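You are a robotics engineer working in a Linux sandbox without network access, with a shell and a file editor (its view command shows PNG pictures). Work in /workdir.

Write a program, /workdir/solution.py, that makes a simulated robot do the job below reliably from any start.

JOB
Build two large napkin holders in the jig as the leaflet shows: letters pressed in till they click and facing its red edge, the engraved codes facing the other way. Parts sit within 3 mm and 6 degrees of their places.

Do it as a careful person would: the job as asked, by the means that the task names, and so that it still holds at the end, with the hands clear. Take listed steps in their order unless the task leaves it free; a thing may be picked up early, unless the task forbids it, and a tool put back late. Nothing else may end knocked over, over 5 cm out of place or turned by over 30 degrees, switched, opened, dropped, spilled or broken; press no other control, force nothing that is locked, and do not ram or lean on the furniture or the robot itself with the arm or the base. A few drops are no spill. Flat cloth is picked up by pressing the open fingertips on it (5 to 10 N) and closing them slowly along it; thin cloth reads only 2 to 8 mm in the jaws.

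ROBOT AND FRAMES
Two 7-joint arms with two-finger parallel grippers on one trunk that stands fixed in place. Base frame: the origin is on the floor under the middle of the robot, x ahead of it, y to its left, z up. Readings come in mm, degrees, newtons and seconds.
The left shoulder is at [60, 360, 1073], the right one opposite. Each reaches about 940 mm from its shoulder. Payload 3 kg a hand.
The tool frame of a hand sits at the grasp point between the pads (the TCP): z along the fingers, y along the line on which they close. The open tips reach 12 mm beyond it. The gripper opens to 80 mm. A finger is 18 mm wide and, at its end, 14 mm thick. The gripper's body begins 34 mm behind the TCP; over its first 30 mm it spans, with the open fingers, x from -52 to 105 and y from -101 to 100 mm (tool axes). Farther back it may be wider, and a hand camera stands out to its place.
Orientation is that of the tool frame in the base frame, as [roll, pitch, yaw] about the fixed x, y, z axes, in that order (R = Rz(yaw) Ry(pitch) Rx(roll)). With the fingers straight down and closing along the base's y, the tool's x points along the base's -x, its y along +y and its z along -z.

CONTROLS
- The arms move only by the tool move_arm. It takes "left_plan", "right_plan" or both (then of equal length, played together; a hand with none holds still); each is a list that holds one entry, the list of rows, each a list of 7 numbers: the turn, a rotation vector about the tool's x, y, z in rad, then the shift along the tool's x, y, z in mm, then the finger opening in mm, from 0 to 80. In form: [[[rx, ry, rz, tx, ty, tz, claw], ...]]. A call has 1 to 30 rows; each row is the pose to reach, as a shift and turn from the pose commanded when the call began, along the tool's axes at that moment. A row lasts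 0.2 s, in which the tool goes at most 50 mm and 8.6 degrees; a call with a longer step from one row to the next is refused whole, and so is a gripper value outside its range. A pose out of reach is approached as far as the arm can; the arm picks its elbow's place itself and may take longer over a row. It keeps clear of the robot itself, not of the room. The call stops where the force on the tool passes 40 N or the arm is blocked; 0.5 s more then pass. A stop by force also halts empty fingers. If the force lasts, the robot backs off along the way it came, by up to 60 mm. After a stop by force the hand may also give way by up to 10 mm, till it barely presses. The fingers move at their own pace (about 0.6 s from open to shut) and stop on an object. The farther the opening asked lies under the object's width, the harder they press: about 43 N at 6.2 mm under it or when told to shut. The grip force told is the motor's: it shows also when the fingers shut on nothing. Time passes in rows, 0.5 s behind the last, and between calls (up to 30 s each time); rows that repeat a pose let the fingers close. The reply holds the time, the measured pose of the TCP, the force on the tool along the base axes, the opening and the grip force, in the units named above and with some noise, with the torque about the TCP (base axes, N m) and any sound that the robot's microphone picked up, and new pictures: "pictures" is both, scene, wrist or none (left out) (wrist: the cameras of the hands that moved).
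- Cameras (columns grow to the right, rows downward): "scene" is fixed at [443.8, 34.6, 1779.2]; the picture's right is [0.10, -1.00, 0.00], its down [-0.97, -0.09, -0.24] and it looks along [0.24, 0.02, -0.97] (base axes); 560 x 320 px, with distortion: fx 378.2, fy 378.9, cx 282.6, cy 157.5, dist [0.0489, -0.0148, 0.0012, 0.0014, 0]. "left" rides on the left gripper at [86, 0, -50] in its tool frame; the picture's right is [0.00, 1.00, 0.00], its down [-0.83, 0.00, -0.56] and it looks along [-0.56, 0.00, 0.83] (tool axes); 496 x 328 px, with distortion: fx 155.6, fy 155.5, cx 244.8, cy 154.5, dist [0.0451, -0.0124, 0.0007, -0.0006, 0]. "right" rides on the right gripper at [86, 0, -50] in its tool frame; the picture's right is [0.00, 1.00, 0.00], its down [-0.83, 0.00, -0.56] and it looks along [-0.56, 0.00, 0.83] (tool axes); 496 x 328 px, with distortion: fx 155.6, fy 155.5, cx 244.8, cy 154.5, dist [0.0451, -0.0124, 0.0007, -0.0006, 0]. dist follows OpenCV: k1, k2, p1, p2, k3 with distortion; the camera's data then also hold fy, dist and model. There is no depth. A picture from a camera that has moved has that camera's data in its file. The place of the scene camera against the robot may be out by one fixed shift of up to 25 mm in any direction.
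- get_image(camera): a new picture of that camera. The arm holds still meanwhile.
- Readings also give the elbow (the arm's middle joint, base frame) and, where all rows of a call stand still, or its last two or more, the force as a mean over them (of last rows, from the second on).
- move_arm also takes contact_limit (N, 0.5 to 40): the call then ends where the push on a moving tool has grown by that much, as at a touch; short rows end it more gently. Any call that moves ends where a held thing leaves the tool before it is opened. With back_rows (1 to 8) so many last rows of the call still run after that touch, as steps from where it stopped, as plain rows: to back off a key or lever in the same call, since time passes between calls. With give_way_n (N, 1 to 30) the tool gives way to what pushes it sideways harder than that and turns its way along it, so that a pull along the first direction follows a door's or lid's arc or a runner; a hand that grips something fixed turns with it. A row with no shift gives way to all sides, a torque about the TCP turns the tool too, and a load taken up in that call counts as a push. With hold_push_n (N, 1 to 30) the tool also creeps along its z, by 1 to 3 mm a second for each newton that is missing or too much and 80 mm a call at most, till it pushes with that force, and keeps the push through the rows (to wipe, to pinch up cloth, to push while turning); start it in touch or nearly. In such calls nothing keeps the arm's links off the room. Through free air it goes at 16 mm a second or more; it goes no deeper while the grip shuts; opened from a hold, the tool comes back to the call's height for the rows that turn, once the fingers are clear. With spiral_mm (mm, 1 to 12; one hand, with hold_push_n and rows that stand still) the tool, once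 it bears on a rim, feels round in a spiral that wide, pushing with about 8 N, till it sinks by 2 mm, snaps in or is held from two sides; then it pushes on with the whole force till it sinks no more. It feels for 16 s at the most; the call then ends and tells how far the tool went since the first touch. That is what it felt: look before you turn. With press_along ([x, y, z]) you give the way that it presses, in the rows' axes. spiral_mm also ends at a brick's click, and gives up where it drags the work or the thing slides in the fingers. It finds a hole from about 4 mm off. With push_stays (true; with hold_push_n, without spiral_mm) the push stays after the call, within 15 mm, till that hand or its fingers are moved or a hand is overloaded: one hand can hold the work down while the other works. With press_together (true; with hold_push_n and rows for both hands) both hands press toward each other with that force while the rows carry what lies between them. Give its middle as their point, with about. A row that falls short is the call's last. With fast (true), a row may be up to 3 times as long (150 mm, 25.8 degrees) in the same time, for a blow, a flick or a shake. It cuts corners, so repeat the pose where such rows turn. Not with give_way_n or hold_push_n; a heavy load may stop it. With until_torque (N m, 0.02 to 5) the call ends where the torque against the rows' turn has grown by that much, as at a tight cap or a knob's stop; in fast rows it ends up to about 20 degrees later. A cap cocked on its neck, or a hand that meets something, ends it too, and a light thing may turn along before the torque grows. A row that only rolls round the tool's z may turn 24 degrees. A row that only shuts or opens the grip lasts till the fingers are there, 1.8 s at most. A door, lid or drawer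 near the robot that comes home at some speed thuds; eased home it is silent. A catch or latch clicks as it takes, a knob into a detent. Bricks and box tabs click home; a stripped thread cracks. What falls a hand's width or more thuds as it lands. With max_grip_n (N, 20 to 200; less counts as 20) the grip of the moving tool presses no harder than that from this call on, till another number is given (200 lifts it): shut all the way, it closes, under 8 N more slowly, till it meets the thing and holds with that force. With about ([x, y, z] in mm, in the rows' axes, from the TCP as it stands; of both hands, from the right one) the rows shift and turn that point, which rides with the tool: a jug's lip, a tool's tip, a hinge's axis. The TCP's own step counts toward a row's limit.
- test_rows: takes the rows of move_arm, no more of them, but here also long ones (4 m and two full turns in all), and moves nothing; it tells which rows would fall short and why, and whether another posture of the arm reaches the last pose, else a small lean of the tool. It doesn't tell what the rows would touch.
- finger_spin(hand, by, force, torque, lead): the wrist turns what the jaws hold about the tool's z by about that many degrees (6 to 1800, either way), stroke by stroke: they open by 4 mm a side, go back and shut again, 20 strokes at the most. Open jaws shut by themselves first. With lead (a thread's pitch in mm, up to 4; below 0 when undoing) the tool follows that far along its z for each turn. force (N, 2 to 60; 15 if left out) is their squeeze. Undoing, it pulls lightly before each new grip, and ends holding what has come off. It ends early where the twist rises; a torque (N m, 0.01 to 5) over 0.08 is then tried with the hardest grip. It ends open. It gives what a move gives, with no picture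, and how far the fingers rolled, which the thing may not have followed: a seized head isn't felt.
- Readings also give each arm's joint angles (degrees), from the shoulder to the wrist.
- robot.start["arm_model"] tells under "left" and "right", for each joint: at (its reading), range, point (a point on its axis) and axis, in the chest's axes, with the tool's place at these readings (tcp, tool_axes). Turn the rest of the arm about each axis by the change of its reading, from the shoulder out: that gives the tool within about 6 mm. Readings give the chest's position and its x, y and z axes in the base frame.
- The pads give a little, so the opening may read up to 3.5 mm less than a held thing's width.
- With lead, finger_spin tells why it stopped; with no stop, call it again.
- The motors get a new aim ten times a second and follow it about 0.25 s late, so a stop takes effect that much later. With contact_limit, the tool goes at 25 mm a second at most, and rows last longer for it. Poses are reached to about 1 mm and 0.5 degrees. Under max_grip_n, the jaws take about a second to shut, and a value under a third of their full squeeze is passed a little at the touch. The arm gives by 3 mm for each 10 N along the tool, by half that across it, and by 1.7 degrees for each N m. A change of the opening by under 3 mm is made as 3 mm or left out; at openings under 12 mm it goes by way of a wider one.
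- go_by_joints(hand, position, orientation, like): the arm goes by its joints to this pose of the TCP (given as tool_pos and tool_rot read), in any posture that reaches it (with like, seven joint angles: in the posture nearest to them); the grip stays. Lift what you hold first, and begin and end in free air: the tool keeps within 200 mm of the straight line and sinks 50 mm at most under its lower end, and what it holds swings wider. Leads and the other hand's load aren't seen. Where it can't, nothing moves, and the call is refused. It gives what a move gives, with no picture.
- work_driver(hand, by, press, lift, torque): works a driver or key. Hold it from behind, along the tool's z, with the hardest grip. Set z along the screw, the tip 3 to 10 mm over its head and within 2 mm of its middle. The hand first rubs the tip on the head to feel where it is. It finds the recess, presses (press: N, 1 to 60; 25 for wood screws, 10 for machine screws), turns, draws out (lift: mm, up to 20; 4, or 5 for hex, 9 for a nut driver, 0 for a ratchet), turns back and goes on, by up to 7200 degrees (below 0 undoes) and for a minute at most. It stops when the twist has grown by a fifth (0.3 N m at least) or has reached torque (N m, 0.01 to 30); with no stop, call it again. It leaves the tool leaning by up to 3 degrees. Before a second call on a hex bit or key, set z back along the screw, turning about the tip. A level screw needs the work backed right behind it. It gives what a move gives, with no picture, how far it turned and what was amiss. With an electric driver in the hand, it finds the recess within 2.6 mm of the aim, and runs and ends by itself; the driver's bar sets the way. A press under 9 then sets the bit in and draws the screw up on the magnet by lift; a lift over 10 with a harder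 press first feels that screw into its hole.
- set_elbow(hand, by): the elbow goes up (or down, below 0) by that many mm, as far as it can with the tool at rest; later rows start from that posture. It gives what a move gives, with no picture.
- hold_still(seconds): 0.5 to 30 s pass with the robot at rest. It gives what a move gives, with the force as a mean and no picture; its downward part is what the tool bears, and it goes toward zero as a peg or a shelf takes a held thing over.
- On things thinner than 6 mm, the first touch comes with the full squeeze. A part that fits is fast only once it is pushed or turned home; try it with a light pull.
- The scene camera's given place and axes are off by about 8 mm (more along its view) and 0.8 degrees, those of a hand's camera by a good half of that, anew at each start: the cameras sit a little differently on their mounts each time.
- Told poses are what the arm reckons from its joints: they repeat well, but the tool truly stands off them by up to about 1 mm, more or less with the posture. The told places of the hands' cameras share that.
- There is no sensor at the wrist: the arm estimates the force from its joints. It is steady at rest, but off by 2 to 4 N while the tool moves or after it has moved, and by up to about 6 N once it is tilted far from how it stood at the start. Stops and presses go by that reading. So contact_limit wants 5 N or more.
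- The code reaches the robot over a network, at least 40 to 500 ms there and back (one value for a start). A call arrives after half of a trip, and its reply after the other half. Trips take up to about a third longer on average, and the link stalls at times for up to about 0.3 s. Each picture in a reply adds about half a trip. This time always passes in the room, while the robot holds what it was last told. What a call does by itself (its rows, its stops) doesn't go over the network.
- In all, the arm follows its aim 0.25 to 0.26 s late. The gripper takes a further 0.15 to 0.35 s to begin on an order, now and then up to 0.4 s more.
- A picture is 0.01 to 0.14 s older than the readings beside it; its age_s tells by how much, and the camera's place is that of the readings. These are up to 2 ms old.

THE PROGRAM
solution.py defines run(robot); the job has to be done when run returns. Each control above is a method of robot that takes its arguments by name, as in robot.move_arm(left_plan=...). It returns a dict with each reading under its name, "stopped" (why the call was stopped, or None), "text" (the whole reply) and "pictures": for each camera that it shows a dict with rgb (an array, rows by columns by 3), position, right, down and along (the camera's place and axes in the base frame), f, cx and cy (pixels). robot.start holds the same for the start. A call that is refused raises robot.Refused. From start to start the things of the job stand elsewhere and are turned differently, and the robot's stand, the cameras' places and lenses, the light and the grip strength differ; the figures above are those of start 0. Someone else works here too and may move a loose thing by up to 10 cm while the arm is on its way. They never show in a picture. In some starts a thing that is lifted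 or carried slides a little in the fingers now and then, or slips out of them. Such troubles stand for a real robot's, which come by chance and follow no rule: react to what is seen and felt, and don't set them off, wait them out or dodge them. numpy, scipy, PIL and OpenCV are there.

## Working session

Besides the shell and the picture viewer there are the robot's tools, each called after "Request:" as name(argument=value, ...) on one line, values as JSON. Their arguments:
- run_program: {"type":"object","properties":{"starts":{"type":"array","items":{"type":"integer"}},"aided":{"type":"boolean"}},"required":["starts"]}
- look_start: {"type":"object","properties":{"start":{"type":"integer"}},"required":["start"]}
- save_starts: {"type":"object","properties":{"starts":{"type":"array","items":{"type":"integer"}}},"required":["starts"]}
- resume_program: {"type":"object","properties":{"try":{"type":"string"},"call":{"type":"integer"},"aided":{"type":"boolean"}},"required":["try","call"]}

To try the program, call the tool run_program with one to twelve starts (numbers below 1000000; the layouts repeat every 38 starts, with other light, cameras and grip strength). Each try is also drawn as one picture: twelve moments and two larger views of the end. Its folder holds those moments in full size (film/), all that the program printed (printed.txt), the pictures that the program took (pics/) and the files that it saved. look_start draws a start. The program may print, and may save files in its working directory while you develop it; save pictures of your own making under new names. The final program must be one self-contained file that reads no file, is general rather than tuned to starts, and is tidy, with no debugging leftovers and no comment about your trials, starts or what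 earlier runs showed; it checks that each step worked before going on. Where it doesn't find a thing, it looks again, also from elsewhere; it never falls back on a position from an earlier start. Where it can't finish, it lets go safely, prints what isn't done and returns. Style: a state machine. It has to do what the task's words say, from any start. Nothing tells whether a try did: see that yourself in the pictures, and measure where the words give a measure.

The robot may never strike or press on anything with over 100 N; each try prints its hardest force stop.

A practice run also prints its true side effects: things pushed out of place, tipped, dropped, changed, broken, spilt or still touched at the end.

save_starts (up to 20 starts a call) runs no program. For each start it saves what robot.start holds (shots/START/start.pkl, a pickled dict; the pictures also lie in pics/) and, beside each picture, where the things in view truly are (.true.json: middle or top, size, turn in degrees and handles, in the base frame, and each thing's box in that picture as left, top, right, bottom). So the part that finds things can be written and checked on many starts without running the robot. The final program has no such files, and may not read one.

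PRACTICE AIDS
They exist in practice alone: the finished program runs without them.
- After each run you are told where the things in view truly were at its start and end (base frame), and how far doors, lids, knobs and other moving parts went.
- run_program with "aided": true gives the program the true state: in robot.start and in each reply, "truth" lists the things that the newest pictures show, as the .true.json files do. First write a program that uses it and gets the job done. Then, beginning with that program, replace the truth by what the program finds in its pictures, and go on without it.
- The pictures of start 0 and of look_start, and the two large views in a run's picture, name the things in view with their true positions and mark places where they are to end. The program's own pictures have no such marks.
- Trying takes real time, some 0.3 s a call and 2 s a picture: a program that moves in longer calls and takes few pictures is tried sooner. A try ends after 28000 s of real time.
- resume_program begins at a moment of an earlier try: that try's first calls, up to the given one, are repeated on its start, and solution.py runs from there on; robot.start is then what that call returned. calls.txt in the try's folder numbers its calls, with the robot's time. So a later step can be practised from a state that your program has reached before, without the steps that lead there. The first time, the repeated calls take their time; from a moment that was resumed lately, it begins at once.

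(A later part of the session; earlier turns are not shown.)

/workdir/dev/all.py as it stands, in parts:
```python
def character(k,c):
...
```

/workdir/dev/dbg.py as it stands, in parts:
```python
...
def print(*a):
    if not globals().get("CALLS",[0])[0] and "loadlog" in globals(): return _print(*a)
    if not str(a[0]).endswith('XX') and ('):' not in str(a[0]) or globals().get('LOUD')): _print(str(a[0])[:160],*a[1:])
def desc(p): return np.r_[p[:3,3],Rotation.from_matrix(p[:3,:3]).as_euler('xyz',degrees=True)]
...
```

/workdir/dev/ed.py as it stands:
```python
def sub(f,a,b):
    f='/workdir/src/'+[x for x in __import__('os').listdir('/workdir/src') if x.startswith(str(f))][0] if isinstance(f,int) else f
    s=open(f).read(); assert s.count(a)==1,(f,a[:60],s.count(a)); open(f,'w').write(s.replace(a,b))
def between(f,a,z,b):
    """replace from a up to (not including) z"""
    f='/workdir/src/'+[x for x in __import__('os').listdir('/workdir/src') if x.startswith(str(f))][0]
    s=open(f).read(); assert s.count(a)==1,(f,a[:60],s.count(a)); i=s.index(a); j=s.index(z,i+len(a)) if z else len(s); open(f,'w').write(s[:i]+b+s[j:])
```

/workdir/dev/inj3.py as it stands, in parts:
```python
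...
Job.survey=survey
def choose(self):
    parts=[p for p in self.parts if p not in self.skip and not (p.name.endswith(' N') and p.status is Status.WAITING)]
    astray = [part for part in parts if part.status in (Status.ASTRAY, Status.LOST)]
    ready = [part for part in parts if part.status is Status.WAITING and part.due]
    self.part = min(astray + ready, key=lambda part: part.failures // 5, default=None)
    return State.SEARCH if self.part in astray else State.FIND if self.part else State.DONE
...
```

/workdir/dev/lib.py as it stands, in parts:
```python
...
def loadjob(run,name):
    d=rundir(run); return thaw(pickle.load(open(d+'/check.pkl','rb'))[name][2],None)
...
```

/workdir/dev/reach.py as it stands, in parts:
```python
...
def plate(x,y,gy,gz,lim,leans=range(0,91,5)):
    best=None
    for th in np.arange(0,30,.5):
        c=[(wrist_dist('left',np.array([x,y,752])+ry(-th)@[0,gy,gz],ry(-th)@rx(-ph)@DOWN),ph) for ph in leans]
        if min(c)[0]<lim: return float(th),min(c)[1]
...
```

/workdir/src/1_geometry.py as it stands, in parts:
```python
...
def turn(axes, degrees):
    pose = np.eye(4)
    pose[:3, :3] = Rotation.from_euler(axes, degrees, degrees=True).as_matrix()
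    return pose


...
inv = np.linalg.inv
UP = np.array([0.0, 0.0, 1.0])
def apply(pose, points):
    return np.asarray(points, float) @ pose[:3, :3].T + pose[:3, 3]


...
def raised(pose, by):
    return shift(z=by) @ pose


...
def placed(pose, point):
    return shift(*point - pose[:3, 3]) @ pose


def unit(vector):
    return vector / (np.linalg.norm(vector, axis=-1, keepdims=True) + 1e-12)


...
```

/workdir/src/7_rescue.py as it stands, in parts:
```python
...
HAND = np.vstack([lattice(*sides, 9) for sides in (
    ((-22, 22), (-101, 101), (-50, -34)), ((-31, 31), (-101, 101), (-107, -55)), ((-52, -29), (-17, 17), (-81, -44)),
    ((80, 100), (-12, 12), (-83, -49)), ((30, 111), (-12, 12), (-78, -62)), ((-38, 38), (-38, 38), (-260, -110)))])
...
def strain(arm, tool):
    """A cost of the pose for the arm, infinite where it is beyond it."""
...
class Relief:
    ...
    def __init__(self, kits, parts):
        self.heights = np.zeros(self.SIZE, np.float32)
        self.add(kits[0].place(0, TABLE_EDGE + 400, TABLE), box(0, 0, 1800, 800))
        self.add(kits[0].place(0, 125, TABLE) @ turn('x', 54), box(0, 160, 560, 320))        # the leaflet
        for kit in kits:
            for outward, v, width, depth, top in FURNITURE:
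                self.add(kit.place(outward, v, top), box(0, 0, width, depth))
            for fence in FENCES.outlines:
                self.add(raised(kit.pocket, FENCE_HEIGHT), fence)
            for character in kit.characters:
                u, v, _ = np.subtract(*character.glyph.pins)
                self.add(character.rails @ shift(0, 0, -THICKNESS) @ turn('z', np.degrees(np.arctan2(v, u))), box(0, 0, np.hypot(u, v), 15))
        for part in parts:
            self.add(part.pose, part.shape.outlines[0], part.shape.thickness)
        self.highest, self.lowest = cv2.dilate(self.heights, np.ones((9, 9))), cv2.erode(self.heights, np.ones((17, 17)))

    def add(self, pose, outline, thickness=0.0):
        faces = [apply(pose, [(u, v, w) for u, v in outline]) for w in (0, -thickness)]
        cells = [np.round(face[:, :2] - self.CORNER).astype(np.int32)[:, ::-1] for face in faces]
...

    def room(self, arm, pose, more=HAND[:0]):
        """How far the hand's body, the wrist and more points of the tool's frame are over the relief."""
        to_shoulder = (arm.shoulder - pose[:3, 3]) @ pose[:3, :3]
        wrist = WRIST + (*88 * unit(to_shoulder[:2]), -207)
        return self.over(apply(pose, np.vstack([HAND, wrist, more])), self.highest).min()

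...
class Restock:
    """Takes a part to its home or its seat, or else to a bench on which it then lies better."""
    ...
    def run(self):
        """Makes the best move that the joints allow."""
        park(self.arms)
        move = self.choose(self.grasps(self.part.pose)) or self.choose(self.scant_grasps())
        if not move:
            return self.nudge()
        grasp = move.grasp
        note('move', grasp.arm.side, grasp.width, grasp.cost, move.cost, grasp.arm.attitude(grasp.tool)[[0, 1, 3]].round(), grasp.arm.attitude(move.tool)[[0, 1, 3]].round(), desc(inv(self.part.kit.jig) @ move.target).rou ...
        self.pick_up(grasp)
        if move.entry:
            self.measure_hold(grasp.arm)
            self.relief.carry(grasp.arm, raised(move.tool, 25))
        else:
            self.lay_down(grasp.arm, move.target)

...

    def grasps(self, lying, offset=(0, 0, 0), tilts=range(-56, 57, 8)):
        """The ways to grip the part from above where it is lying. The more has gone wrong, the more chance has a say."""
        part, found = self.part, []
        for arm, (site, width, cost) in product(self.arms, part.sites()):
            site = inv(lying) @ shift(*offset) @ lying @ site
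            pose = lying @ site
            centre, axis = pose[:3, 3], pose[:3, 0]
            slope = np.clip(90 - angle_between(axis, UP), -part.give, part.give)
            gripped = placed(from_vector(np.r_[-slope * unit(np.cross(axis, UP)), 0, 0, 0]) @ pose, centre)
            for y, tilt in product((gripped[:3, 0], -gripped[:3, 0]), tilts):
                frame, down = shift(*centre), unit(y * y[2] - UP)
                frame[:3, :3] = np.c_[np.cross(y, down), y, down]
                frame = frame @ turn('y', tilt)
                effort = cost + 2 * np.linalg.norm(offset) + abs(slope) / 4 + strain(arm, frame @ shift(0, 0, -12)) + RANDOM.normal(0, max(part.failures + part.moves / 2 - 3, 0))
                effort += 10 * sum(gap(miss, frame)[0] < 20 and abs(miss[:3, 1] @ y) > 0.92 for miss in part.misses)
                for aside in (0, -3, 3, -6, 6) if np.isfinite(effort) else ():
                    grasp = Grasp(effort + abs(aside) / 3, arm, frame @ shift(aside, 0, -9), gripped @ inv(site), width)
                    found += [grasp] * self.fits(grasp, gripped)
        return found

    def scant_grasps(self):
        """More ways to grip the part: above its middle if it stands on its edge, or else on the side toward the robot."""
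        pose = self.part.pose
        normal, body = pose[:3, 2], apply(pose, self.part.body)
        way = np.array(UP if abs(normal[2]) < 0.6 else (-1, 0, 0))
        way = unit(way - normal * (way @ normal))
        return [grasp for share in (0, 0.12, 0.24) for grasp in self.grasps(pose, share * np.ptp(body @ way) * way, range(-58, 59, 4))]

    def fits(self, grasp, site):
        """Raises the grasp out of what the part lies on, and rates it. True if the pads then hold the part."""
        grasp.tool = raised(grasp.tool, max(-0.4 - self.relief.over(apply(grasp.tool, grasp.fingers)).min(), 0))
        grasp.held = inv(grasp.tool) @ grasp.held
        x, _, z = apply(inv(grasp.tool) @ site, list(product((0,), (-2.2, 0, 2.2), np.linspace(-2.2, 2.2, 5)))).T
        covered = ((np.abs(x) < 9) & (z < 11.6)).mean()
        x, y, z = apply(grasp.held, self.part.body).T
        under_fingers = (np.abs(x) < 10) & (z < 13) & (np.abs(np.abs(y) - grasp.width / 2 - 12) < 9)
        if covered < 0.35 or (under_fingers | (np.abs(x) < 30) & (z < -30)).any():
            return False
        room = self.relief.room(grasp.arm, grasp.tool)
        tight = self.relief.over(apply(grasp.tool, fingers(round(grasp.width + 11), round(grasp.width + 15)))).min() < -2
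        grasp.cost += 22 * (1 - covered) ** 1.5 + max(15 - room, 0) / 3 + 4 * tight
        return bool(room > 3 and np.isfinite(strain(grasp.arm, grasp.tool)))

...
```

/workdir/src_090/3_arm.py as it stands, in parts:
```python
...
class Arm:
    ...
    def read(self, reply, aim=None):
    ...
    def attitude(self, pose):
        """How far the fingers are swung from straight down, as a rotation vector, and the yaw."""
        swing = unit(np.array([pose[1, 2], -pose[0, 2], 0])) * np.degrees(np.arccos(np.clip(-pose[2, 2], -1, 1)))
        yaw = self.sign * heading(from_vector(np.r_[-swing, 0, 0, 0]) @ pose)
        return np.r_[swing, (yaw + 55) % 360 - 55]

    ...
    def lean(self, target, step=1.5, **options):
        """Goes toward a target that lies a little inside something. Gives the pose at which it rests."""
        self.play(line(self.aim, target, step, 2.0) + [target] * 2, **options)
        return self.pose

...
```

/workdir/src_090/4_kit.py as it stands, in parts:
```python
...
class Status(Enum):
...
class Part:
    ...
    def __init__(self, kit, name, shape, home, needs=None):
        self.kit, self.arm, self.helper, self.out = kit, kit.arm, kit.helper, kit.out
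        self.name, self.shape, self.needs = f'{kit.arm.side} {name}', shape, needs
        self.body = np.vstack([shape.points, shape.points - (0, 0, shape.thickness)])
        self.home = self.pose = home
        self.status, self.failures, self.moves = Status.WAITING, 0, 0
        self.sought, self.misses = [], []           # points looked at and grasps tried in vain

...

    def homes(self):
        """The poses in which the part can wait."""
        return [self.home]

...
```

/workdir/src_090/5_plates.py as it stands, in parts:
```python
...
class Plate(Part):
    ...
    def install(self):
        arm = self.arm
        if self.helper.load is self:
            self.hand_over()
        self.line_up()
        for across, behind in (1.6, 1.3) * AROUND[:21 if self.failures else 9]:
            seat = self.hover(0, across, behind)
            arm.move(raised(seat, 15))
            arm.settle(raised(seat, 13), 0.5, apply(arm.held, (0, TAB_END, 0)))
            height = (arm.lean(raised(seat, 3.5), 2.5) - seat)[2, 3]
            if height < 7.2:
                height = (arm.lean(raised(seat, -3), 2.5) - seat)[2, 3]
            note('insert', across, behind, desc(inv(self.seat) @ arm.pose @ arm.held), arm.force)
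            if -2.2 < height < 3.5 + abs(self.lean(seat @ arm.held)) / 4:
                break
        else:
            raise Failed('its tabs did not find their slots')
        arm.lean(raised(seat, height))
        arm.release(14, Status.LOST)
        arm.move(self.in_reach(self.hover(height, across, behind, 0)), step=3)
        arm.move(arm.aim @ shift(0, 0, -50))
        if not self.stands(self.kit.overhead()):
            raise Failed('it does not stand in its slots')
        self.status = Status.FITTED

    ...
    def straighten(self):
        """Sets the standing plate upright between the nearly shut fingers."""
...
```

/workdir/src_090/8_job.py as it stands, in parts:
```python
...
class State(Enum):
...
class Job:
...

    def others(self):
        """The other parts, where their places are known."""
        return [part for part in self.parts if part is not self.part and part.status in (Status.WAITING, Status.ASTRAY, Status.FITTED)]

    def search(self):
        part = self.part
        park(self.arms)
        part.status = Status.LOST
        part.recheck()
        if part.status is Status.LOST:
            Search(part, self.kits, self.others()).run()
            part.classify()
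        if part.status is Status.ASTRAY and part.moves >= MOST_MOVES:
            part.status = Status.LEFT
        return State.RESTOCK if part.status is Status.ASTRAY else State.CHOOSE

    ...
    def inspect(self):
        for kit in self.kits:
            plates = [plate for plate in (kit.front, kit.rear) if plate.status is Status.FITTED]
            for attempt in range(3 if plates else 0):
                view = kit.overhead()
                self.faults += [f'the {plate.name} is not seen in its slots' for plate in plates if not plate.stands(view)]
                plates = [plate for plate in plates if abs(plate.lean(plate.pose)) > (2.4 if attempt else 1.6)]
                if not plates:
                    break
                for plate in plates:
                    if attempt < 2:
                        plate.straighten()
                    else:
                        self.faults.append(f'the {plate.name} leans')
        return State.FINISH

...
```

```bash
cd /workdir; cat dev/t3.py; cat dev/rs.py; cat dev/mk.sh; cat dev/cap.py; cat src/6_chars.py | sed -n 1,270p
```

```text
exec(open('/workdir/dev/lib.py').read())
import time
job=loadjob('094_start222','RESTOCK:right_5'); kit=job.part.kit; rng=np.random.default_rng(int(sys.argv[1])); z=kit.jig[2,3]
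C=kit.characters
for k in range(9):
    i=(1,2,2)[k%3]; part=C[i]; part.failures=part.moves=0; kind=('up','down','side')[k//3]
    o={'up':turn('z',rng.uniform(0,360))@turn('y',22*rng.choice([-1,1])),'down':turn('z',rng.uniform(0,360))@turn('y',180),'side':turn('z',rng.uniform(-12,12))@turn('xz',(90,90))}[kind]
    b=apply(o,part.body); far=rng.uniform(-33,-29.3) if kind!='side' else rng.uniform(-38,-30)
    part.pose=kit.pocket@shift(rng.uniform(-35,35),far-b[:,1].max(),-b[:,2].min())@o
    out=[]
    for letters in (0,1):
        for j,c in enumerate(C):
            if c is part: continue
            fitted=j<i or (letters and j>2); c.status=Status.FITTED if fitted else Status.WAITING; c.pose=c.seat if fitted else c.home
        job.part=part; r=Restock(part,job.kits,job.others()); H=r.relief.highest.copy(); H5=cv2.dilate(r.relief.heights,np.ones((5,5)))
        for M in (H,H5-2,H5-2-4*(H5>z+100)):
            r.relief.highest=M; G=r.scant_grasps(); out.append('%3d:%2s'%(len(G),round(min(g.cost for g in G)) if G else '-'))
        out.append('|')
    print(part.name[6:],kind,apply(inv(kit.pocket)@part.pose,(0,0,-2.75)).round(),*out)
import sys,glob,pickle,base64,numpy as np
d=sorted(glob.glob(f'/workdir/runs/{sys.argv[1]}*'))[0]; C=pickle.load(open(d+'/check.pkl','rb'))[sys.argv[2]]
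for n,o in C[2]:
    if n=='Arm' and 'model' not in o:
        s=pickle.load(open(f"/workdir/shots/{int(d.split('start')[-1])%38}/start.pkl",'rb')); o['model']=s['arm_model'][o['side']]; o['chest']=np.eye(4); o['chest'][:3,3]=s['chest position']
open('/workdir/dev/s.py','w').write(f'STATE={base64.b64encode(pickle.dumps(C))!r}\nFROM={sys.argv[2]!r}\nTO={(sys.argv[3:] or [None])[0]!r}\n'); print(d.split('/')[-1],C[0])
#!/bin/bash
# mk.sh [files] : solution.py from src + debug + files
cd /workdir; cat src/[1-9]_*.py dev/dbg.py "$@" > solution.py; python3 -m py_compile solution.py && echo ok
def cap(job,state):
    if job.robot.t>4600: raise Stop
HOOK['check']=cap
PUSHLOOK=False; TUCKLOOK=False
import warnings; warnings.filterwarnings('ignore')


# ---------------------------------------------------------------- the characters

@dataclass(frozen=True)
class Glyph:
    """`tray` is its place as (outward, v) in the jig's frame, `seat` its place on the plate and
    `holes` numbers its two holes, the upper one first. `pinch` is the grip for Arm.pinch and
    `width` its width.

    There is no room for a finger between two characters. So one that goes in `beside` the one
    before it is pinched just under its face, hung in its holes, with its top and its right side
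    ahead by the angles `askew`, and then pressed home with a fingertip.

    One that lies too near the standing plate for the hand is first `moved` along its rails."""
    name: str
    shape: Shape
    tray: tuple
    seat: tuple
    holes: tuple
    pinch: tuple
    width: float
    askew: tuple
    beside: bool
    moved: tuple = ()

    @property
    def digit(self):
        return self.pinch[3] < 0

    @property
    def pins(self):
        """Where the pins stand on the back."""
        return DRILLED.holes[list(self.holes)] - (*self.seat, THICKNESS)


GLYPHS = (
    Glyph('first 8', DIGIT_8, (105, -197.5), (-23.12, -20.84), (4, 5), (0, 8.8, 4.6, -28), 19.25, (0.5, 0), False),
    Glyph('5', DIGIT_5, (157, -197.5), (-0.73, -20.9), (6, 7), (-0.5, 12.6, 1.9, -24), 18.8, (1.5, 3.5), True),
    Glyph('last 8', DIGIT_8, (53, -197.5), (21.9, -20.84), (8, 9), (0, 7.7, 3.3, -28), 19.25, (1, 3), True),
    Glyph('K', LETTER_K, (141, -129.5), (-20.32, 24.74), (0, 1), (-3.95, -6.4, 4.5, 9), 26.7, (1, 0), False),
    Glyph('N', LETTER_N, (69, -129.5), (19.27, 24.47), (2, 3), (0, -2, 2.4, 7), 38.55, (1.5, 1.5), True, (8.2, -11.5)),
)
TRIES = (                       # offsets at which the pins are tried on the holes
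    (0, 0.2), (0, -1.0), (0, 1.4), (0, -2.2), (0, 2.6), (0, -3.4), (1.2, 0.2), (-1.2, 0.2))
WIGGLE = (1, 1, 1, -1, -1, -1, 1, 1, -1, -1, 0)
LIGHT_GRIP = 20


class Character(Part):
    grip_force, tries_per_grip, give = LIGHT_GRIP, 1, 10

    def __init__(self, kit, glyph):
        self.glyph, self.plate = glyph, kit.front
        self.rails = kit.place(*glyph.tray, TRAY_TOP)
        self.pin = shift(*glyph.pins[0] - (0, 0, PIN_LENGTH / 2))
        self.gripped = None
        super().__init__(kit, glyph.name, glyph.shape, self.rails @ shift(*glyph.moved), kit.front)
        self.body = np.vstack([self.body, glyph.pins - (0, 0, PIN_LENGTH)])
        if glyph.moved:
            self.pose, self.status = self.rails, Status.ASTRAY

    @property
    def seat(self):
        return self.plate.pose @ shift(*self.glyph.seat, THICKNESS)

    @property
    def due(self):
        before = self.kit.characters[GLYPHS.index(self.glyph) - 1]
        return super().due and (not self.glyph.beside or before.status in (Status.FITTED, Status.LEFT))

    def turning_place(self):
        return self.kit.place(100, -150, 62)

    def find(self):
        arm, shape = self.arm, self.shape
        self.plate.stand_by()
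        pinch = arm.pinch(*self.glyph.pinch)
        camera = apply(pinch, arm.camera[:3, 3])
        arm.grip(0)
        place, views = self.home, []
        for spot in ((0, 32, 62), (0, 75, 62)) if self.glyph.digit else ((0, 0, 125), (0, 45, 115)):
            arm.travel(place @ shift(*(spot - camera)) @ pinch, 0 if views or arm.aim[2, 3] < 870 else 870)
            views.append(arm.look())
            if len(views) == 1:
                guesses = [place] + [pose for _, pose in views[0].search(shape, place, 12, range(-24, 25, 6), 2.0)[:2]]
                place = max((Fit(shape, views, guess, FLAT) for guess in guesses), key=lambda fit: fit.share).pose
        self.accept(Fit(shape, views, place, LYING[:5] + (2,)), 0.6)
        if gap(self.home, self.pose)[0] > 7 or gap(self.home, self.pose)[1] > 10:
            self.status = Status.ASTRAY
            raise Failed('it does not lie on its rails')

    def take(self):
        """Feels the height of the face, and pinches the character from its rails."""
        arm, glyph = self.arm, self.glyph
        _, v, _, tilt = glyph.pinch
        pinch = arm.pinch(*glyph.pinch)
        place = arm.touch(levelled(self.pose), 0 if glyph.digit else v, tilt)
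        arm.grip(glyph.width + (17 if self.shape is LETTER_K else 11))
        arm.move(raised(place, 8) @ pinch)
        arm.settle(place @ pinch, (0.35, 0.35, 0.2))
        arm.grip(glyph.width - 0.55)
        error = to_vector(pinch @ inv(arm.pose) @ place)
        note('grip', error)
        arm.seize(self, place, glyph.width)
        arm.held = self.gripped = inv(pinch) @ shift(0, *error[4:])
        arm.move(raised(arm.aim, 30), step=15)

    def measure_hold(self, view):
        """Checks that the character is still near where it was gripped, and notes where it is."""
        arm = self.arm
        pose = arm.pose @ self.gripped
        if self.glyph.digit:
            pin = pose @ self.pin @ turn('x', -90)
            quality, seen = view.search(PIN, pin, 5, (0,), 5.0)[0]
            error = to_vector(inv(pose) @ seen @ inv(pin) @ pose)
            good, held = quality > 0.4 and np.abs(error).max() < 1.3, shift(error[3], 0, error[5])
        else:
            fit = Fit(self.shape, [view], pose, FLAT, 10)
            quality, error = fit.share, to_vector(inv(pose) @ fit.pose)
            slid = np.abs(error).max() > 1.3
            good, held = quality > (0.6 if slid else 0.3) and np.abs(error).max() < 6, from_vector(error * (0, 0, slid, 1, slid, 0))
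        note('in hand', error[2:], quality, arm.opening)
        if not good:
            raise Failed('it has slid in the fingers')
        arm.held = self.gripped @ held

    def presented(self, w, u=0.0, v=0.0, roll=0.0, tuck=0.0):
        """The arm's pose with the held character's face that far from the plate at its upper pin."""
        pitch, yaw = self.glyph.askew
        plate = self.plate.leaning(self.plate.pose, min(self.plate.lean(self.plate.pose), 1.0))
        place = placed(plate, apply(self.seat, (u, v, w - THICKNESS))) @ turn('z', roll)
        return place @ self.pin @ turn('xy', (tuck - pitch, yaw)) @ inv(self.pin) @ inv(self.arm.held)

    def install(self):
        """Takes the held character to the plate and presses it in till it clicks."""
        arm, plate = self.arm, self.plate
        arm.swing(self.turning_place(), up=True)
        arm.move(self.presented(70))
        plate.pose = plate.see(arm.look())
        arm.move(self.presented(50))
        plate.back()
        clicks = arm.clicks
        for u, v in TRIES:
            arm.move(self.presented(30), step=8)
            view = arm.look()
            self.measure_hold(view)
            plate.pose = plate.see(view, (-0.5, 1.5))
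            arm.settle(self.presented(12.5, u, v), 0.3)
            note('before', u, v, truths(arm)[-1:])
            rest = arm.force
            arm.lean(self.presented(8.5, u, v), 1)
            if self.probe(u, v, rest):
                break
            arm.move(self.presented(14, u, v), step=3)
        else:
            raise Failed('its pins did not find their holes')
        if self.glyph.beside:
            self.press_home(rest)
        else:
            arm.grip(0)
            self.push(lambda w: self.presented(w, u, v), 5, rest, 26)
        if arm.clicks == clicks:
            raise Failed('it did not click')
        if arm.load:
            arm.release(self.glyph.width + 9, Status.FITTED)
        self.pose, self.status = self.seat, Status.FITTED
        self.back_off()

    def probe(self, u, v, rest):
        """Pushes the held character lightly, and wiggles it where it sticks. True if it is then deep enough to
        stay in its holes. A digit is also tipped till its lower pin is as deep as the upper."""
        arm, digit, w, wiggled = self.arm, self.glyph.digit, 6.0, False
        for _ in range(4):
            arm.lean(self.presented(w, u, v), 1)
            force = (rest - arm.force)[0]
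            plate = self.plate.see(arm.look(), (-2, 0), 0.5)
            depth = apply(inv(plate) @ arm.pose @ arm.held, (*self.pin[:2, 3], 0))[2]
            note('hang', w, 'force', force, 'kin', apply(inv(self.plate.pose) @ arm.pose @ arm.held, (*self.pin[:2, 3], 0))[2], 'depth', depth)
            if depth < 7.2 or force > 4 and (wiggled or not 7.6 < depth < (8.5 if digit else 9.5)):
                break
            if force > 4:
                wiggled = arm.play([self.presented(w, u, v, way * (1.5 if digit else 0.8)) for way in WIGGLE])
            else:
                w -= min(depth - 6, 2.5)
        if digit and depth < 7.6:
            arm.play([self.presented(w - 0.5, u, v, way, min(k / 2, 3)) for k, way in enumerate(WIGGLE)])
            if globals().get('TUCKLOOK'): note('tuck', (rest - arm.force)[0], arm.look().idx)
        return depth < (7.6 if digit else 8.2)

    def press_home(self, rest):
        """Lets go of the hung character and at once presses on it with the right fingertip."""
        arm, digit = self.arm, self.glyph.digit
        opening, clicks = self.glyph.width + 4.5, arm.clicks
        tips = shift(2, 2.5 * digit, -THICKNESS) @ turn('y', 4) @ arm.pinch(-opening / 2 - 13, 0, 0, -33 if digit else 5)

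        def pose_at(w, way=0):
            return self.seat @ shift(2.5 * way, way, w) @ tips

        back = self.drawn_back(12, (9 if digit else -9, 0, 12))
        arm.unload(Status.LOST)
        arm.play([arm.aim, *line(arm.aim, back, 3), back, *line(back, pose_at(12)), pose_at(12), pose_at(7), pose_at(5.5)], opening)
        self.push(pose_at, 4, rest, 24)
        for way in (1, -1):
            if arm.clicks == clicks:
                arm.lean(pose_at(9), 3)
                arm.lean(pose_at(3.5), 2)
                arm.lean(pose_at(3.5, way), 1)
                self.push(lambda w: pose_at(w, way), 2, rest, 25)

    def push(self, pose_at, start, rest, limit):
        """Goes toward the plate step by step, till a click or that force, and back.
        Meanwhile the helper comes forward as far as the push bends it back, which keeps the plate upright."""
        arm, helper, clicks = self.arm, self.helper, self.arm.clicks
        backing, sag, ahead = helper.aim, helper.pose - helper.aim, self.kit.jig[:3, 1]
        trace = []  # note
        for w in np.arange(start, -14, -1.5):
            bent = np.clip((helper.pose - helper.aim - sag)[:3, 3] @ ahead, 0, 5)
            moved = arm.play_with(helper, [pose_at(w)] * 3, [shift(*-bent * ahead) @ backing] * 3)
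            trace.append('%.0f' % (rest - arm.force)[0])  # note
            if not moved or arm.clicks > clicks or (rest - arm.force)[0] > limit:
                break
        note('push', *trace, 'w', w, 'click' * (arm.clicks > clicks), arm.stopped or '', 'bent %.1f' % bent)
        if globals().get('PUSHLOOK'): note('pushed', [(t['centre'], t['yaw'], t['tilt']) for t in arm.look().truth if 'drilled' in t['name'] and abs(t['centre'][1] - self.plate.pose[1, 3]) < 30], self.plate.pose[:3, 3].round(1))
        arm.play_with(helper, spaced(arm.aim, pose_at(5.5), 5), spaced(helper.aim, backing, 5))

    def drawn_back(self, w, point=(0, 0, 0)):
        """The arm's pose, moved away from the plate till that point of the tool is at least that far from it."""
        plate, aim = self.plate.pose, self.arm.aim
        return shift(*plate[:3, 2] * max(w - apply(inv(plate) @ aim, point)[2], 0)) @ aim

    def back_off(self):
        """Takes both hands away from the plate and turns the arm's hand down again."""
        arm = self.arm
        if not arm.turned_up:
            return super().back_off()
        arm.move(self.drawn_back(28), step=3)
        arm.move(self.drawn_back(55))
        self.plate.free()
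        arm.move(self.drawn_back(80))
        note('end', truths(arm))
        arm.swing(self.turning_place(), up=False)

    def signs(self, pose, views):
        """The pins are redder than the places that mirror them."""
        pins = np.array([pin + (u, v, -w) for pin in self.glyph.pins for u, v in oval(0, 0, 0.6, 0.6)[::3] for w in (1.5, 2.5, 3.5)])
        total = 0.0
        for view in views:
            if self.shape is DIGIT_8 and view.facing(self.shape, pose) < 0.25:
                red, _, light = view.hues()
                here, mirror = view.sample(np.clip(red, 0, 0.3) * np.clip(light / 0.15 - 1, 0, 1), apply(pose, [pins, pins * (-1, 1, 1)]))
                total += (here.mean() - mirror.mean() - 0.025) / 4
        return total

    def sites(self):
        """A digit can be gripped across any way, a letter only along or across its strokes."""
        found = [(self.site(0, 0), THICKNESS, 8)]
        angles = dict.fromkeys(range(0, 180, 15) if self.glyph.digit else (75, 105), 8 if self.shape is DIGIT_8 else 14)
        for angle, cost in {**angles, 0: 6 if self.shape is LETTER_K else 2, 90: 0}.items():
            turned = apply(turn('z', -angle), self.shape.points)
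            across = turned[np.abs(turned[:, 1]) < 9, 0]
            u, v, _ = apply(turn('z', angle), ((across.max() + across.min()) / 2, 0, 0))
            found.append((self.site(u, v, angle), np.ptp(across), cost))
        return found

    def remaining(self, poses):
        """A character can also be stood on its side."""
        slant, askew = np.degrees(np.arcsin(np.clip(np.abs(poses[:, 2, [2, 1]]), 0, 1))).T
        return np.where((slant < 9) & (askew < 13), 53 + slant / 2 + askew / 3, super().remaining(poses))
```

```bash
cd /workdir; cp -r src src_096pre; cat > /tmp/e1.py <<'EOF'
exec(open('/workdir/dev/ed.py').read())
sub(5,"""                height = (arm.lean(raised(seat, -3), 2.5) - seat)[2, 3]
""","""                height = (arm.lean(raised(seat, -3), 2.5) - seat)[2, 3]
            if height < -2.2:
                height = (arm.lean(raised(seat, -8), 2.5) - seat)[2, 3]
""")
sub(5,"if -2.2 < height < 3.5 +","if height < 3.5 +")
sub(5,"""    def homes(self):
        return [self.home] if self.racked""","""    @property
    def due(self):
        return super().due and all(character.status in (Status.FITTED, Status.LEFT) for character in self.kit.characters)

    def homes(self):
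        return [self.home] if self.racked""")
sub(4,"self.status, self.failures, self.moves = Status.WAITING, 0, 0","self.status, self.failures, self.moves, self.nudges = Status.WAITING, 0, 0, 0")
sub(7,"""        self.highest, self.lowest = cv2.dilate(self.heights, np.ones((9, 9))), cv2.erode(self.heights, np.ones((17, 17)))
""","""        self.highest, self.lowest = cv2.dilate(self.heights, np.ones((9, 9))), cv2.erode(self.heights, np.ones((17, 17)))
        self.closest = cv2.dilate(self.heights, np.ones((5, 5))) - 2
        self.closest[self.closest > kits[0].jig[2, 3] + 98] -= 4        # a standing plate yields to a touch on its top
""")
sub(7,"""    def room(self, arm, pose, more=HAND[:0]):
        \"\"\"How far the hand's body, the wrist and more points of the tool's frame are over the relief.\"\"\"""","""    def room(self, arm, pose, more=HAND[:0], scant=False):
        \"\"\"How far the hand's body, the wrist and more points of the tool's frame are over the relief, with a full or a scant margin.\"\"\"""")
sub(7,"np.vstack([HAND, wrist, more])), self.highest).min()","np.vstack([HAND, wrist, more])), self.closest if scant else self.highest).min()")
sub(7,"def grasps(self, lying, offset=(0, 0, 0), tilts=range(-56, 57, 8)):","def grasps(self, lying, offset=(0, 0, 0), scant=False):")
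sub(7,"gripped[:3, 0]), tilts):","gripped[:3, 0]), range(-58, 59, 4) if scant else range(-56, 57, 8)):")
sub(7,"found += [grasp] * self.fits(grasp, gripped)","found += [grasp] * self.fits(grasp, gripped, scant)")
between(7,"    def scant_grasps(self):","    def fits(",'''    def scant_grasps(self, angle):
        """Ways to grip the part with little room, which turn it by that angle: off its middle, upward if it stands
        on its edge, or else toward the robot."""
        pose = placed(turn('z', angle) @ self.part.pose, self.part.pose[:3, 3])
        normal, body = pose[:3, 2], apply(pose, self.part.body)
        way = np.array(UP if abs(normal[2]) < 0.6 else (-1, 0, 0))
        way = unit(way - normal * (way @ normal))
        return [grasp for share in (0, 0.12, 0.24) for grasp in self.grasps(pose, share * np.ptp(body @ way) * way, True)]

''')
sub(7,"def fits(self, grasp, site):","def fits(self, grasp, site, scant):")
sub(7,"        return bool(room > 3 and np.isfinite(strain(grasp.arm, grasp.tool)))","""        if scant and room <= 3:
            room = self.relief.room(grasp.arm, grasp.tool, scant=True)
            grasp.cost += 5 + max(9 - room, 0)
        return bool(room > 3 and np.isfinite(strain(grasp.arm, grasp.tool)))""")
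sub(7,"""        move = self.choose(self.grasps(self.part.pose)) or self.choose(self.scant_grasps())
        if not move:
""","""        move = self.choose(self.grasps(self.part.pose))
        for angle in (0, -0.8 * self.part.give, 0.8 * self.part.give):
            move = move or self.choose(self.scant_grasps(angle))
        if not move:
            self.part.nudges += 1
""")
between(8,"    def choose(self):","    def others(",'''    def next_part(self):
        """Parts that have gone astray come first. One that keeps failing waits till the others have made room."""
        astray = [part for part in self.parts if part.status in (Status.ASTRAY, Status.LOST)]
        ready = [part for part in self.parts if part.status is Status.WAITING and part.due]
        return min(astray + ready, key=lambda part: (part.failures + 2 * part.nudges) // 5, default=None)

    def choose(self):
        self.part = self.next_part()
        if not self.part:
            return State.INSPECT
        return State.FIND if self.part.status is Status.WAITING else State.SEARCH

''')
sub(8,"return State.RESTOCK if part.status is Status.ASTRAY else State.CHOOSE","return State.RESTOCK if part.status is Status.ASTRAY and part is self.next_part() else State.CHOOSE")
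sub(8,"range(3 if plates else 0)","range(4 if plates else 0)")
sub(8,"(2.4 if attempt else 1.6)","(1.6 if attempt < 2 else 2.4)")
sub(8,"if attempt < 2:\n                        plate.straighten()","if attempt < 3:\n                        plate.straighten()")
EOF
python3 /tmp/e1.py; cat dev/ed.py; diff -r src src_096pre | grep -c '^[<>]'; cat dev/dbg.py; sed -n 1,40p dev/lib.py
```

```text
def sub(f,a,b):
    f='/workdir/src/'+[x for x in __import__('os').listdir('/workdir/src') if x.startswith(str(f))][0] if isinstance(f,int) else f
    s=open(f).read(); assert s.count(a)==1,(f,a[:60],s.count(a)); open(f,'w').write(s.replace(a,b))
def between(f,a,z,b):
    """replace from a up to (not including) z"""
    f='/workdir/src/'+[x for x in __import__('os').listdir('/workdir/src') if x.startswith(str(f))][0]
    s=open(f).read(); assert s.count(a)==1,(f,a[:60],s.count(a)); i=s.index(a); j=s.index(z,i+len(a)) if z else len(s); open(f,'w').write(s[:i]+b+s[j:])
62


# ---- debug
import pickle, base64, io, time
np.set_printoptions(precision=2,suppress=True,linewidth=200)
_print=print
def print(*a):
    if not globals().get("CALLS",[0])[0] and "loadlog" in globals(): return _print(*a)
    if not str(a[0]).endswith('XX') and ('):' not in str(a[0]) or globals().get('LOUD')): _print(str(a[0])[:160],*a[1:])
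def desc(p): return np.r_[p[:3,3],Rotation.from_matrix(p[:3,:3]).as_euler('xyz',degrees=True)]
def extra(text):
    return ' | '.join(l for l in text.split('\n') if l.strip() and not any(l.startswith(k) for k in ('stops so far','time_s','left_','right_','chest','left joints','right joints')))
LOG=[]; CHECK={}; CALLS=[0]; OUT=[]; HOOK={}
def note(*a): OUT.append(f'[{CALLS[0]},{len(LOG)-1}] '+' '.join('%.2f'%x if isinstance(x,float) else str(x) for x in a))
class Counting:
    def __init__(s,r): s.r=r; s.start=r.start; s.Refused=r.Refused; s.t=r.start['time_s']; s.dt=0
    def __getattr__(s,n):
        def call(**k):
            reply=getattr(s.r,n)(**k); CALLS[0]+=1; s.last=reply
            if 'time_s' in reply and n!='get_image': s.dt=reply['time_s']-s.t; s.t=reply['time_s']; s.gf={h:reply[h+'_gripper_force'] for h in ('left','right')}
            t=extra(reply.get('text',''))
            if n not in('get_image','test_rows') and t and 'changed by as much' not in t and t!='heard: snap': note('  !',n,t[:200])
            return reply
        return call
_look=Arm.look
def look(self):
    v=_look(self); reply=self.robot.last
    LOG.append(dict(side=self.side,cam=dict(reply['pictures'][self.side]),pose=self.pose,w=self.opening,mount=self.mount,white=self.white,told=v.told,truth=reply.get('truth'),call=CALLS[0],q=self.joints))
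    v.idx=len(LOG)-1; v.truth=reply.get('truth') or []
    return v
Arm.look=look
def truths(a,names=('digit','letter')):
    if not globals().get('TRUTHS'): return []
    return [(t['name'][-5:],t['centre'],t['yaw'],t['tilt']) for t in a.look().truth if any(n in t['name'] for n in names) and t['centre'][2]>765]
_move=Arm.move
def move(self,*t,**k):
    try: return _move(self,*t,**k)
    except Failed:
        note('MOVE FAILED target',desc(t[-1]),'at',desc(self.pose),'q',self.joints); raise
Arm.move=move
def freeze(job):
    """The job's state as plain data, with references to its objects, shapes and enums by name."""
    objs=[job,*job.arms,*job.kits,*job.parts]; G={id(v):k for k,v in globals().items() if isinstance(v,Shape)}
    def enc(v):
        for i,o in enumerate(objs):
            if v is o: return ('@obj',i)
        if id(v) in G: return ('@glob',G[id(v)])
        if isinstance(v,Enum): return ('@enum',v.name)
        if isinstance(v,Glyph): return ('@glyph',GLYPHS.index(v))
        if isinstance(v,(list,tuple)): return [enc(x) for x in v]
        return v
    return [(type(o).__name__,{k:enc(v) for k,v in vars(o).items() if k not in('robot','rescue','pictures','reply')}) for o in objs]
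def thaw(data,robot):
    objs=[object.__new__(globals()[n]) for n,_ in data]
    def dec(v):
        if isinstance(v,list): return [dec(x) for x in v]
        if isinstance(v,tuple): return {'@obj':lambda i:objs[i],'@glob':lambda k:globals()[k],'@enum':lambda k:Status.__members__.get(k) or State[k],'@glyph':lambda i:GLYPHS[i]}[v[0]](v[1])
        return v
    for o,(n,d) in zip(objs,data):
        vars(o).update({k:dec(v) for k,v in d.items()})
        if n in('Job','Arm'): o.robot=robot
    for o in objs:
        if isinstance(o,Part) and not hasattr(o,'body'):
            o.moves=0; o.body=np.vstack([o.shape.points,o.shape.points-(0,0,o.shape.thickness)]+([o.glyph.pins-(0,0,PIN_LENGTH)] if isinstance(o,Character) else []))
            if isinstance(o,Plate): o.block=o.kit.other.place(315,22.5,51.3)
            if isinstance(o,DrilledPlate): o.home=o.block
    for o in objs:
        if isinstance(o,Part) and not hasattr(o,'misses'): o.misses=[]
        if isinstance(o,Part) and not hasattr(o,'sought'): o.sought=[]
        if isinstance(o,EngravedPlate) and not hasattr(o,'racked'): o.racked=abs(o.home[2,2])<0.5
    return objs[0]
class Stop(Exception): pass
def checkpoint(job,state):
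    name=state.name+(':'+job.part.name.replace(' ','_') if job.part and state.name not in('CHOOSE','INSPECT','FINISH') else '')
    if state.name!='CHOOSE':
        while name in CHECK: name+='+'
        CHECK[name]=(CALLS[0],state.name,freeze(job))
        note('==',name,'%.0f'%job.robot.t)
        if name==globals().get('TO'): raise Stop
        if 'check' in HOOK: HOOK['check'](job,state)
def main(robot):
    if 'STATE' in globals():
        CALLS[0],state,data=pickle.loads(base64.b64decode(STATE)); job=thaw(data,robot)
        job.run(State[state])
    else: Job(robot).run()
def run(robot):
    try: main(Counting(robot))
    except Stop: print('stopped')
    finally:
        pickle.dump(LOG,open('log.pkl','wb')); pickle.dump(CHECK,open('check.pkl','wb')); open('notes.txt','w').write('\n'.join(OUT)+'\n')
import glob,pickle,json,sys
from PIL import Image, ImageDraw
exec(''.join(open(f).read() for f in sorted(glob.glob('/workdir/src/[1-9]_*.py'))+['/workdir/dev/dbg.py']))
np.set_printoptions(precision=2,suppress=True,linewidth=170)
def overlay(view,items,s=3,box_=None,gain=1.3):
    im=Image.fromarray(np.clip(view.rgb*255*gain*(0.75+.25*view.free[...,None]),0,255).astype(np.uint8)); im=im.resize((im.width*s,im.height*s),Image.BICUBIC); d=ImageDraw.Draw(im); allp=[]
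    for shape,pose in items:
        for p in view.project(apply(pose,np.vstack([shape.points,shape.holes]))):
            x,y=(p+.5)*s; d.ellipse([x-1,y-1,x+.5,y+.5],fill=(0,255,255))
            if p[0]>-500: allp.append((x,y))
    if box_ is True and allp:
        a=np.array(allp); lo=np.maximum(a.min(0)-20*s,0); hi=np.minimum(a.max(0)+20*s,im.size); im=im.crop((*lo.astype(int),*hi.astype(int)))
    return np.array(im)
def show(rows,f='/workdir/v/a.png'):
    R=[]
    for r in rows:
        H=max(i.shape[0] for i in r); R.append(np.hstack([np.pad(i,((0,H-i.shape[0]),(0,2),(0,0))) for i in r]))
    W=max(i.shape[1] for i in R); Image.fromarray(np.vstack([np.pad(i,((0,2),(0,W-i.shape[1]),(0,0))) for i in R])).save(f)
def desc(p): return np.r_[p[:3,3],Rotation.from_matrix(p[:3,:3]).as_euler('xyz',degrees=True)]
def loadlog(run):
    d=rundir(run); return pickle.load(open(d+'/log.pkl','rb'))
def mkview(l,mount=None,white=None): return View(l['cam'],l.get('told',camera_pose(l['cam'])),l['mount'] if mount is None else mount,l.get('white',np.ones(3,np.float32)) if white is None else white,l['pose'],l['w'])
def flat(view,plane,half,s,gain=1.4,step=10,pts=None):
    im,_=view.flatten(view.rgb,plane,half,s); im=Image.fromarray(np.clip(im*255*gain,0,255).astype(np.uint8)); d=ImageDraw.Draw(im); cx,cy=im.width//2,im.height//2
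    if step:
        for u in range(-int(half[0])//step*step,int(half[0])+1,step):
            for v in range(-int(half[1])//step*step,int(half[1])+1,step):
                r=1.5 if u==0 or v==0 else .6; d.ellipse([cx+u*s-r,cy-v*s-r,cx+u*s+r,cy-v*s+r],fill=(0,255,255))
            if u%(2*step)==0: d.text((cx+u*s,2),str(u),fill=(255,255,0))
        for v in range(-int(half[1])//step*step,int(half[1])+1,step):
            if v%(2*step)==0: d.text((2,cy-v*s),str(v),fill=(255,255,0))
    if pts is not None:
        for p in pts: d.ellipse([cx+p[0]*s-.8,cy-p[1]*s-.8,cx+p[0]*s+.8,cy-p[1]*s+.8],fill=(255,0,255))
    return np.array(im)
def loadjob(run,name):
    d=rundir(run); return thaw(pickle.load(open(d+'/check.pkl','rb'))[name][2],None)
def rundir(run):
    import os
    return f'/workdir/runs/{run}' if os.path.isdir(f'/workdir/runs/{run}') else sorted(glob.glob(f'/workdir/runs/{run}*'))[0]
```

```bash
cd /workdir; python3 - <<'EOF'
exec(open('/workdir/dev/ed.py').read())
sub('/workdir/dev/dbg.py',"        if isinstance(o,Part) and not hasattr(o,'sought'): o.sought=[]\n","        if isinstance(o,Part) and not hasattr(o,'sought'): o.sought=[]\n        if isinstance(o,Part) and not hasattr(o,'nudges'): o.nudges=0\n")
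EOF
cat > dev/t4.py <<'EOF'
exec(open('/workdir/dev/lib.py').read())
import time
for run,name in (('094_start222','RESTOCK:right_5'),('094_start215','RESTOCK:left_K')):
    job=loadjob(run,name); part=job.part; r=Restock(part,job.kits,job.others())
    print(run,desc(inv(part.kit.pocket)@part.pose).round())
    t=time.time(); print('plain',len(r.grasps(part.pose)),round(time.time()-t,1))
    for a in (0,-8,8):
        t=time.time(); G=sorted(r.scant_grasps(a),key=lambda g:g.cost); print(a,len(G),round(time.time()-t,1))
        for g in G[:3]: print('   ',g.arm.side,round(g.cost),round(g.width,1),g.arm.attitude(g.tool)[[0,1,3]].round(),round(r.relief.room(g.arm,g.tool),1),round(r.relief.room(g.arm,g.tool,scant=True),1))
EOF
python3 dev/t4.py; grep -n '==' runs/094_start222/notes.txt | grep -n right_5 | head -8;  grep '==' runs/094_start215/notes.txt | grep left_K | head -8; cat dev/x1.py | head -40
```

```text
094_start222 [ -9. -42.  11.  13. -18.  54.]
plain 0 0.3
0 0 2.1
-8 2 2.0
    left 52 29.2 [  2. -38.   2.] -4.9 3.5
    right 60 29.2 [  2. -38.  -2.] -4.9 3.5
8 1 2.0
    left 49 30.0 [  3. -38.   4.] -4.5 3.8
094_start215 [   1.  -46.   18. -162.  -89. -120.]
plain 0 0.1
0 0 0.5
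-8 0 0.5
8 270 0.8
    left 6 52.5 [ -2. -34. 177.] 10.2 12.2
    right 7 52.5 [ -2. -34. 183.] 10.2 12.2
    left 10 52.5 [ -2. -34. 177.] 4.4 10.6
45:302:[886,120] == FIND:right_5 1738
46:304:[891,122] == TAKE:right_5 1745
47:308:[900,122] == INSTALL:right_5 1762
48:320:[915,125] == RECOVER:right_5 1789
49:328:[933,125] == SEARCH:right_5 1825
50:331:[966,132] == RESTOCK:right_5 1872
51:345:[989,132] == SEARCH:right_5+ 1932
52:351:[1042,142] == RESTOCK:right_5+ 2015
[620,91] == FIND:left_K 1039
[625,93] == TAKE:left_K 1045
[634,93] == INSTALL:left_K 1061
[669,99] == RECOVER:left_K 1137
[687,99] == SEARCH:left_K 1170
[736,109] == RESTOCK:left_K 1231
[756,109] == SEARCH:left_K+ 1274
[812,119] == RESTOCK:left_K+ 1350
PUSHLOOK=False; TUCKLOOK=False
import warnings; warnings.filterwarnings('ignore')
def tr(arm,part):
    ts=[t for t in arm.look().truth if part.shape is DIGIT_5 and 'five' in t['name'] and t['centre'][2]<770 and abs(t['centre'][1]-part.pose[1,3])<60]
    return [(t['centre'],t['yaw'],t['tilt']) for t in ts]
def restock(self):
    part=self.part; r=Restock(part,self.kits,self.others()); park(self.arms); arm=part.helper
    r.make_way(arm); arm.grip(0)
    print('pose',desc(part.pose), 'normal',part.pose[:3,2])
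    n=part.pose[:3,2]; up=unit(UP-n*n[2]); print('uphill',up)
    for name,top,tilt,way,depth in (('high',part.pose[:3,3]+4*up,40,(-10,0,0),2),('mid',part.pose[:3,3],40,(-10,0,0),4),('mid',part.pose[:3,3],40,(0,8,0),2),('low',part.pose[:3,3]-5*up,44,(-10,0,0),2)):
        pose=shift(*top)@AHEAD@arm.pinch(0,0,0,tilt)
        print(name,top,'leeway %.1f'%r.leeway(arm,pose),'true %.1f'%r.relief.over(apply(pose,HAND)).min())
        r.relief.go(arm,raised(pose,14)); t0=tr(arm,part); arm.settle(raised(pose,5),0.6); arm.lean(pose); log=[]
        for step in [np.zeros(3)]*2+[np.array(way)/5]*5:
            pose=shift(*step)@raised(pose,max((arm.pose-pose)[2,3]-depth,-3))
            arm.lean(pose,1,contact_limit=20); log.append((apply(arm.pose,(-9,0,12)).round(1).tolist(),arm.force.round(0).tolist()))
        arm.move(raised(arm.aim,20)); t1=tr(arm,part)
        for l in log: _print('   ',l)
        print(t0,t1)
    raise Stop
Job.restock=restock
```

```bash
cd /workdir; python3 dev/rs.py 094_start222 RESTOCK:right_5 FIND:right_5; cat > dev/cap2.py <<'EOF'
T0=[]
def cap(job,state):
    T0.append(job.robot.t)
    if job.robot.t>T0[0]+420: raise Stop
HOOK['check']=cap
PUSHLOOK=False; TUCKLOOK=False
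import warnings; warnings.filterwarnings('ignore')
EOF
dev/mk.sh dev/cap2.py dev/s.py
```

```text
094_start222 966
ok
```

Request:
resume_program(try="094_start222", call=966)

```text
start 222: the program ran to its end; ended at 1995 s after 47 calls; force stops 0; side effects: none; picture: runs/096_start222/film.png
truly, at the start (base frame, mm): large slotted foot middle [555.0, 220.0, 758.0], turned -90.0 degrees; large engraved plate middle [645.0, 220.0, 804.0], turned -90.0 degrees; large drilled plate middle [778.0, 220.0, 797.0], turned -90.0 degrees; large slotted foot middle [555.0, -410.0, 758.0], turned -90.0 degrees; large engraved plate middle [645.0, -410.0, 804.0], turned -90.0 degrees; large drilled plate middle [777.0, -410.0, 797.0], turned -90.0 degrees; large letter k middle [626.0, 46.0, 755.0], turned -90.0 degrees; large letter n middle [626.0, -26.0, 755.0], turned -90.0 degrees; large digit eight middle [558.0, 10.0, 755.0], turned -90.0 degrees; large digit five middle [558.0, 62.0, 755.0], turned -90.0 degrees; large digit eight middle [558.0, -42.0, 755.0], turned -90.0 degrees; large letter k middle [626.0, -236.0, 755.0], turned -90.0 degrees; large letter n middle [626.0, -164.0, 755.0], turned -90.0 degrees; large digit eight middle [558.0, -148.0, 755.0], turned -90.0 degrees; large digit five middle [558.0, -252.0, 755.0], turned -90.0 degrees; large digit eight middle [558.0, -200.0, 755.0], turned -90.0 degrees
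truly, at the end (base frame, mm): large slotted foot middle [755.0, 0.0, 753.0], turned -90.0 degrees; large engraved plate middle [645.0, 220.0, 804.0], turned -90.0 degrees; large drilled plate middle [798.0, -165.0, 757.0], turned -99.0 degrees; large slotted foot middle [754.0, -190.0, 753.0], turned -90.0 degrees; large engraved plate middle [645.0, -410.0, 804.0], turned -90.0 degrees; large drilled plate middle [733.0, 1.0, 805.0], turned -91.0 degrees; large letter k middle [730.0, 21.0, 830.0], turned -91.0 degrees; large letter n middle [729.0, -18.0, 830.0], turned -91.0 degrees; large digit eight middle [730.0, 24.0, 785.0], turned -91.0 degrees; large digit five middle [729.0, 2.0, 785.0], turned -91.0 degrees; large digit eight middle [729.0, -21.0, 785.0], turned -91.0 degrees; large letter k middle [626.0, -236.0, 755.0], turned -90.0 degrees; large letter n middle [614.0, -173.0, 755.0], turned -90.0 degrees; large digit eight middle [558.0, -148.0, 755.0], turned -90.0 degrees; large digit five middle [558.0, -253.0, 755.0], turned -91.0 degrees; large digit eight middle [782.0, -139.0, 765.0], turned -99.0 degrees
stopped
```

```bash
cd /workdir; cat runs/096_start222/notes.txt | cut -c1-220; cat runs/096_start222/printed.txt; tail -50 runs/096_start222/calls.txt | cut -c1-200
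```

```text
[966,-1] == RESTOCK:right_5 1872
[969,-1] joints right [  55.   -1.  -39.  129.   -1.   52. -119.] 4.1
[971,-1] move right 29.20 60.03 60.69 [  2. -38.  -2.] [-11. -11.  45.] [ 157. -197.   12.    0.    0.   -0.] False
[980,-1] above [-0.09  0.   -0.01 -0.1  -0.23 -0.  ]
[981,-1] beside [0.01 0.43 0.44] [0.1 1.9 5.1]
[982,-1] seize right 5 29.20 29.20
[986,0] in hand [-1.4  -2.17 12.13 -1.09 -0.8   0.3 ] 0.89
[992,0] laid 0.06 [-2.   2.9  1.2]
[994,0] == SEARCH:right_5 1960
[997,0] joints right [  32.   -1.  -17.  129.   -0.   52. -119.] 3.9
[1000,0] joints left [  19.   -1.   -3.  129.    0.   52. -119.] 1.0
[1013,3] examine right 5 [-0.34  0.43  0.13  0.39 -0.83 -1.31] 1.11 3
[1013,3] == FIND:right_5 1995
stopped
964 1869.2 s move_arm
965 1870.6 s move_arm
966 1871.6 s move_arm
967 1873.9 s move_arm
968 1875.9 s move_arm
969 1880.0 s go_by_joints
970 1882.0 s move_arm
971 1887.0 s test_rows
972 1889.5 s move_arm
973 1891.4 s move_arm
974 1894.7 s move_arm
975 1895.9 s move_arm
976 1900.5 s move_arm
977 1905.1 s move_arm
978 1909.8 s move_arm
979 1911.4 s move_arm
980 1916.1 s move_arm
981 1917.9 s move_arm
982 1920.1 s move_arm
983 1921.9 s move_arm
984 1926.8 s move_arm
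985 1928.9 s move_arm
986 1929.9 s move_arm
987 1934.9 s move_arm
988 1939.5 s move_arm
989 1944.1 s move_arm
990 1948.7 s move_arm
991 1953.3 s move_arm
992 1956.3 s move_arm
993 1957.9 s move_arm
994 1960.0 s move_arm
995 1961.8 s move_arm
996 1963.1 s move_arm
997 1967.0 s go_by_joints
998 1969.0 s move_arm
999 1972.4 s move_arm
1000 1973.4 s go_by_joints
1001 1975.5 s move_arm
1002 1976.5 s test_rows
1003 1978.9 s move_arm
1004 1980.9 s move_arm
1005 1981.8 s move_arm
1006 1982.3 s test_rows
1007 1986.7 s move_arm
1008 1988.1 s move_arm
1009 1989.1 s move_arm
1010 1989.5 s test_rows
1011 1992.3 s move_arm
1012 1993.8 s move_arm
1013 1995.0 s move_arm
```

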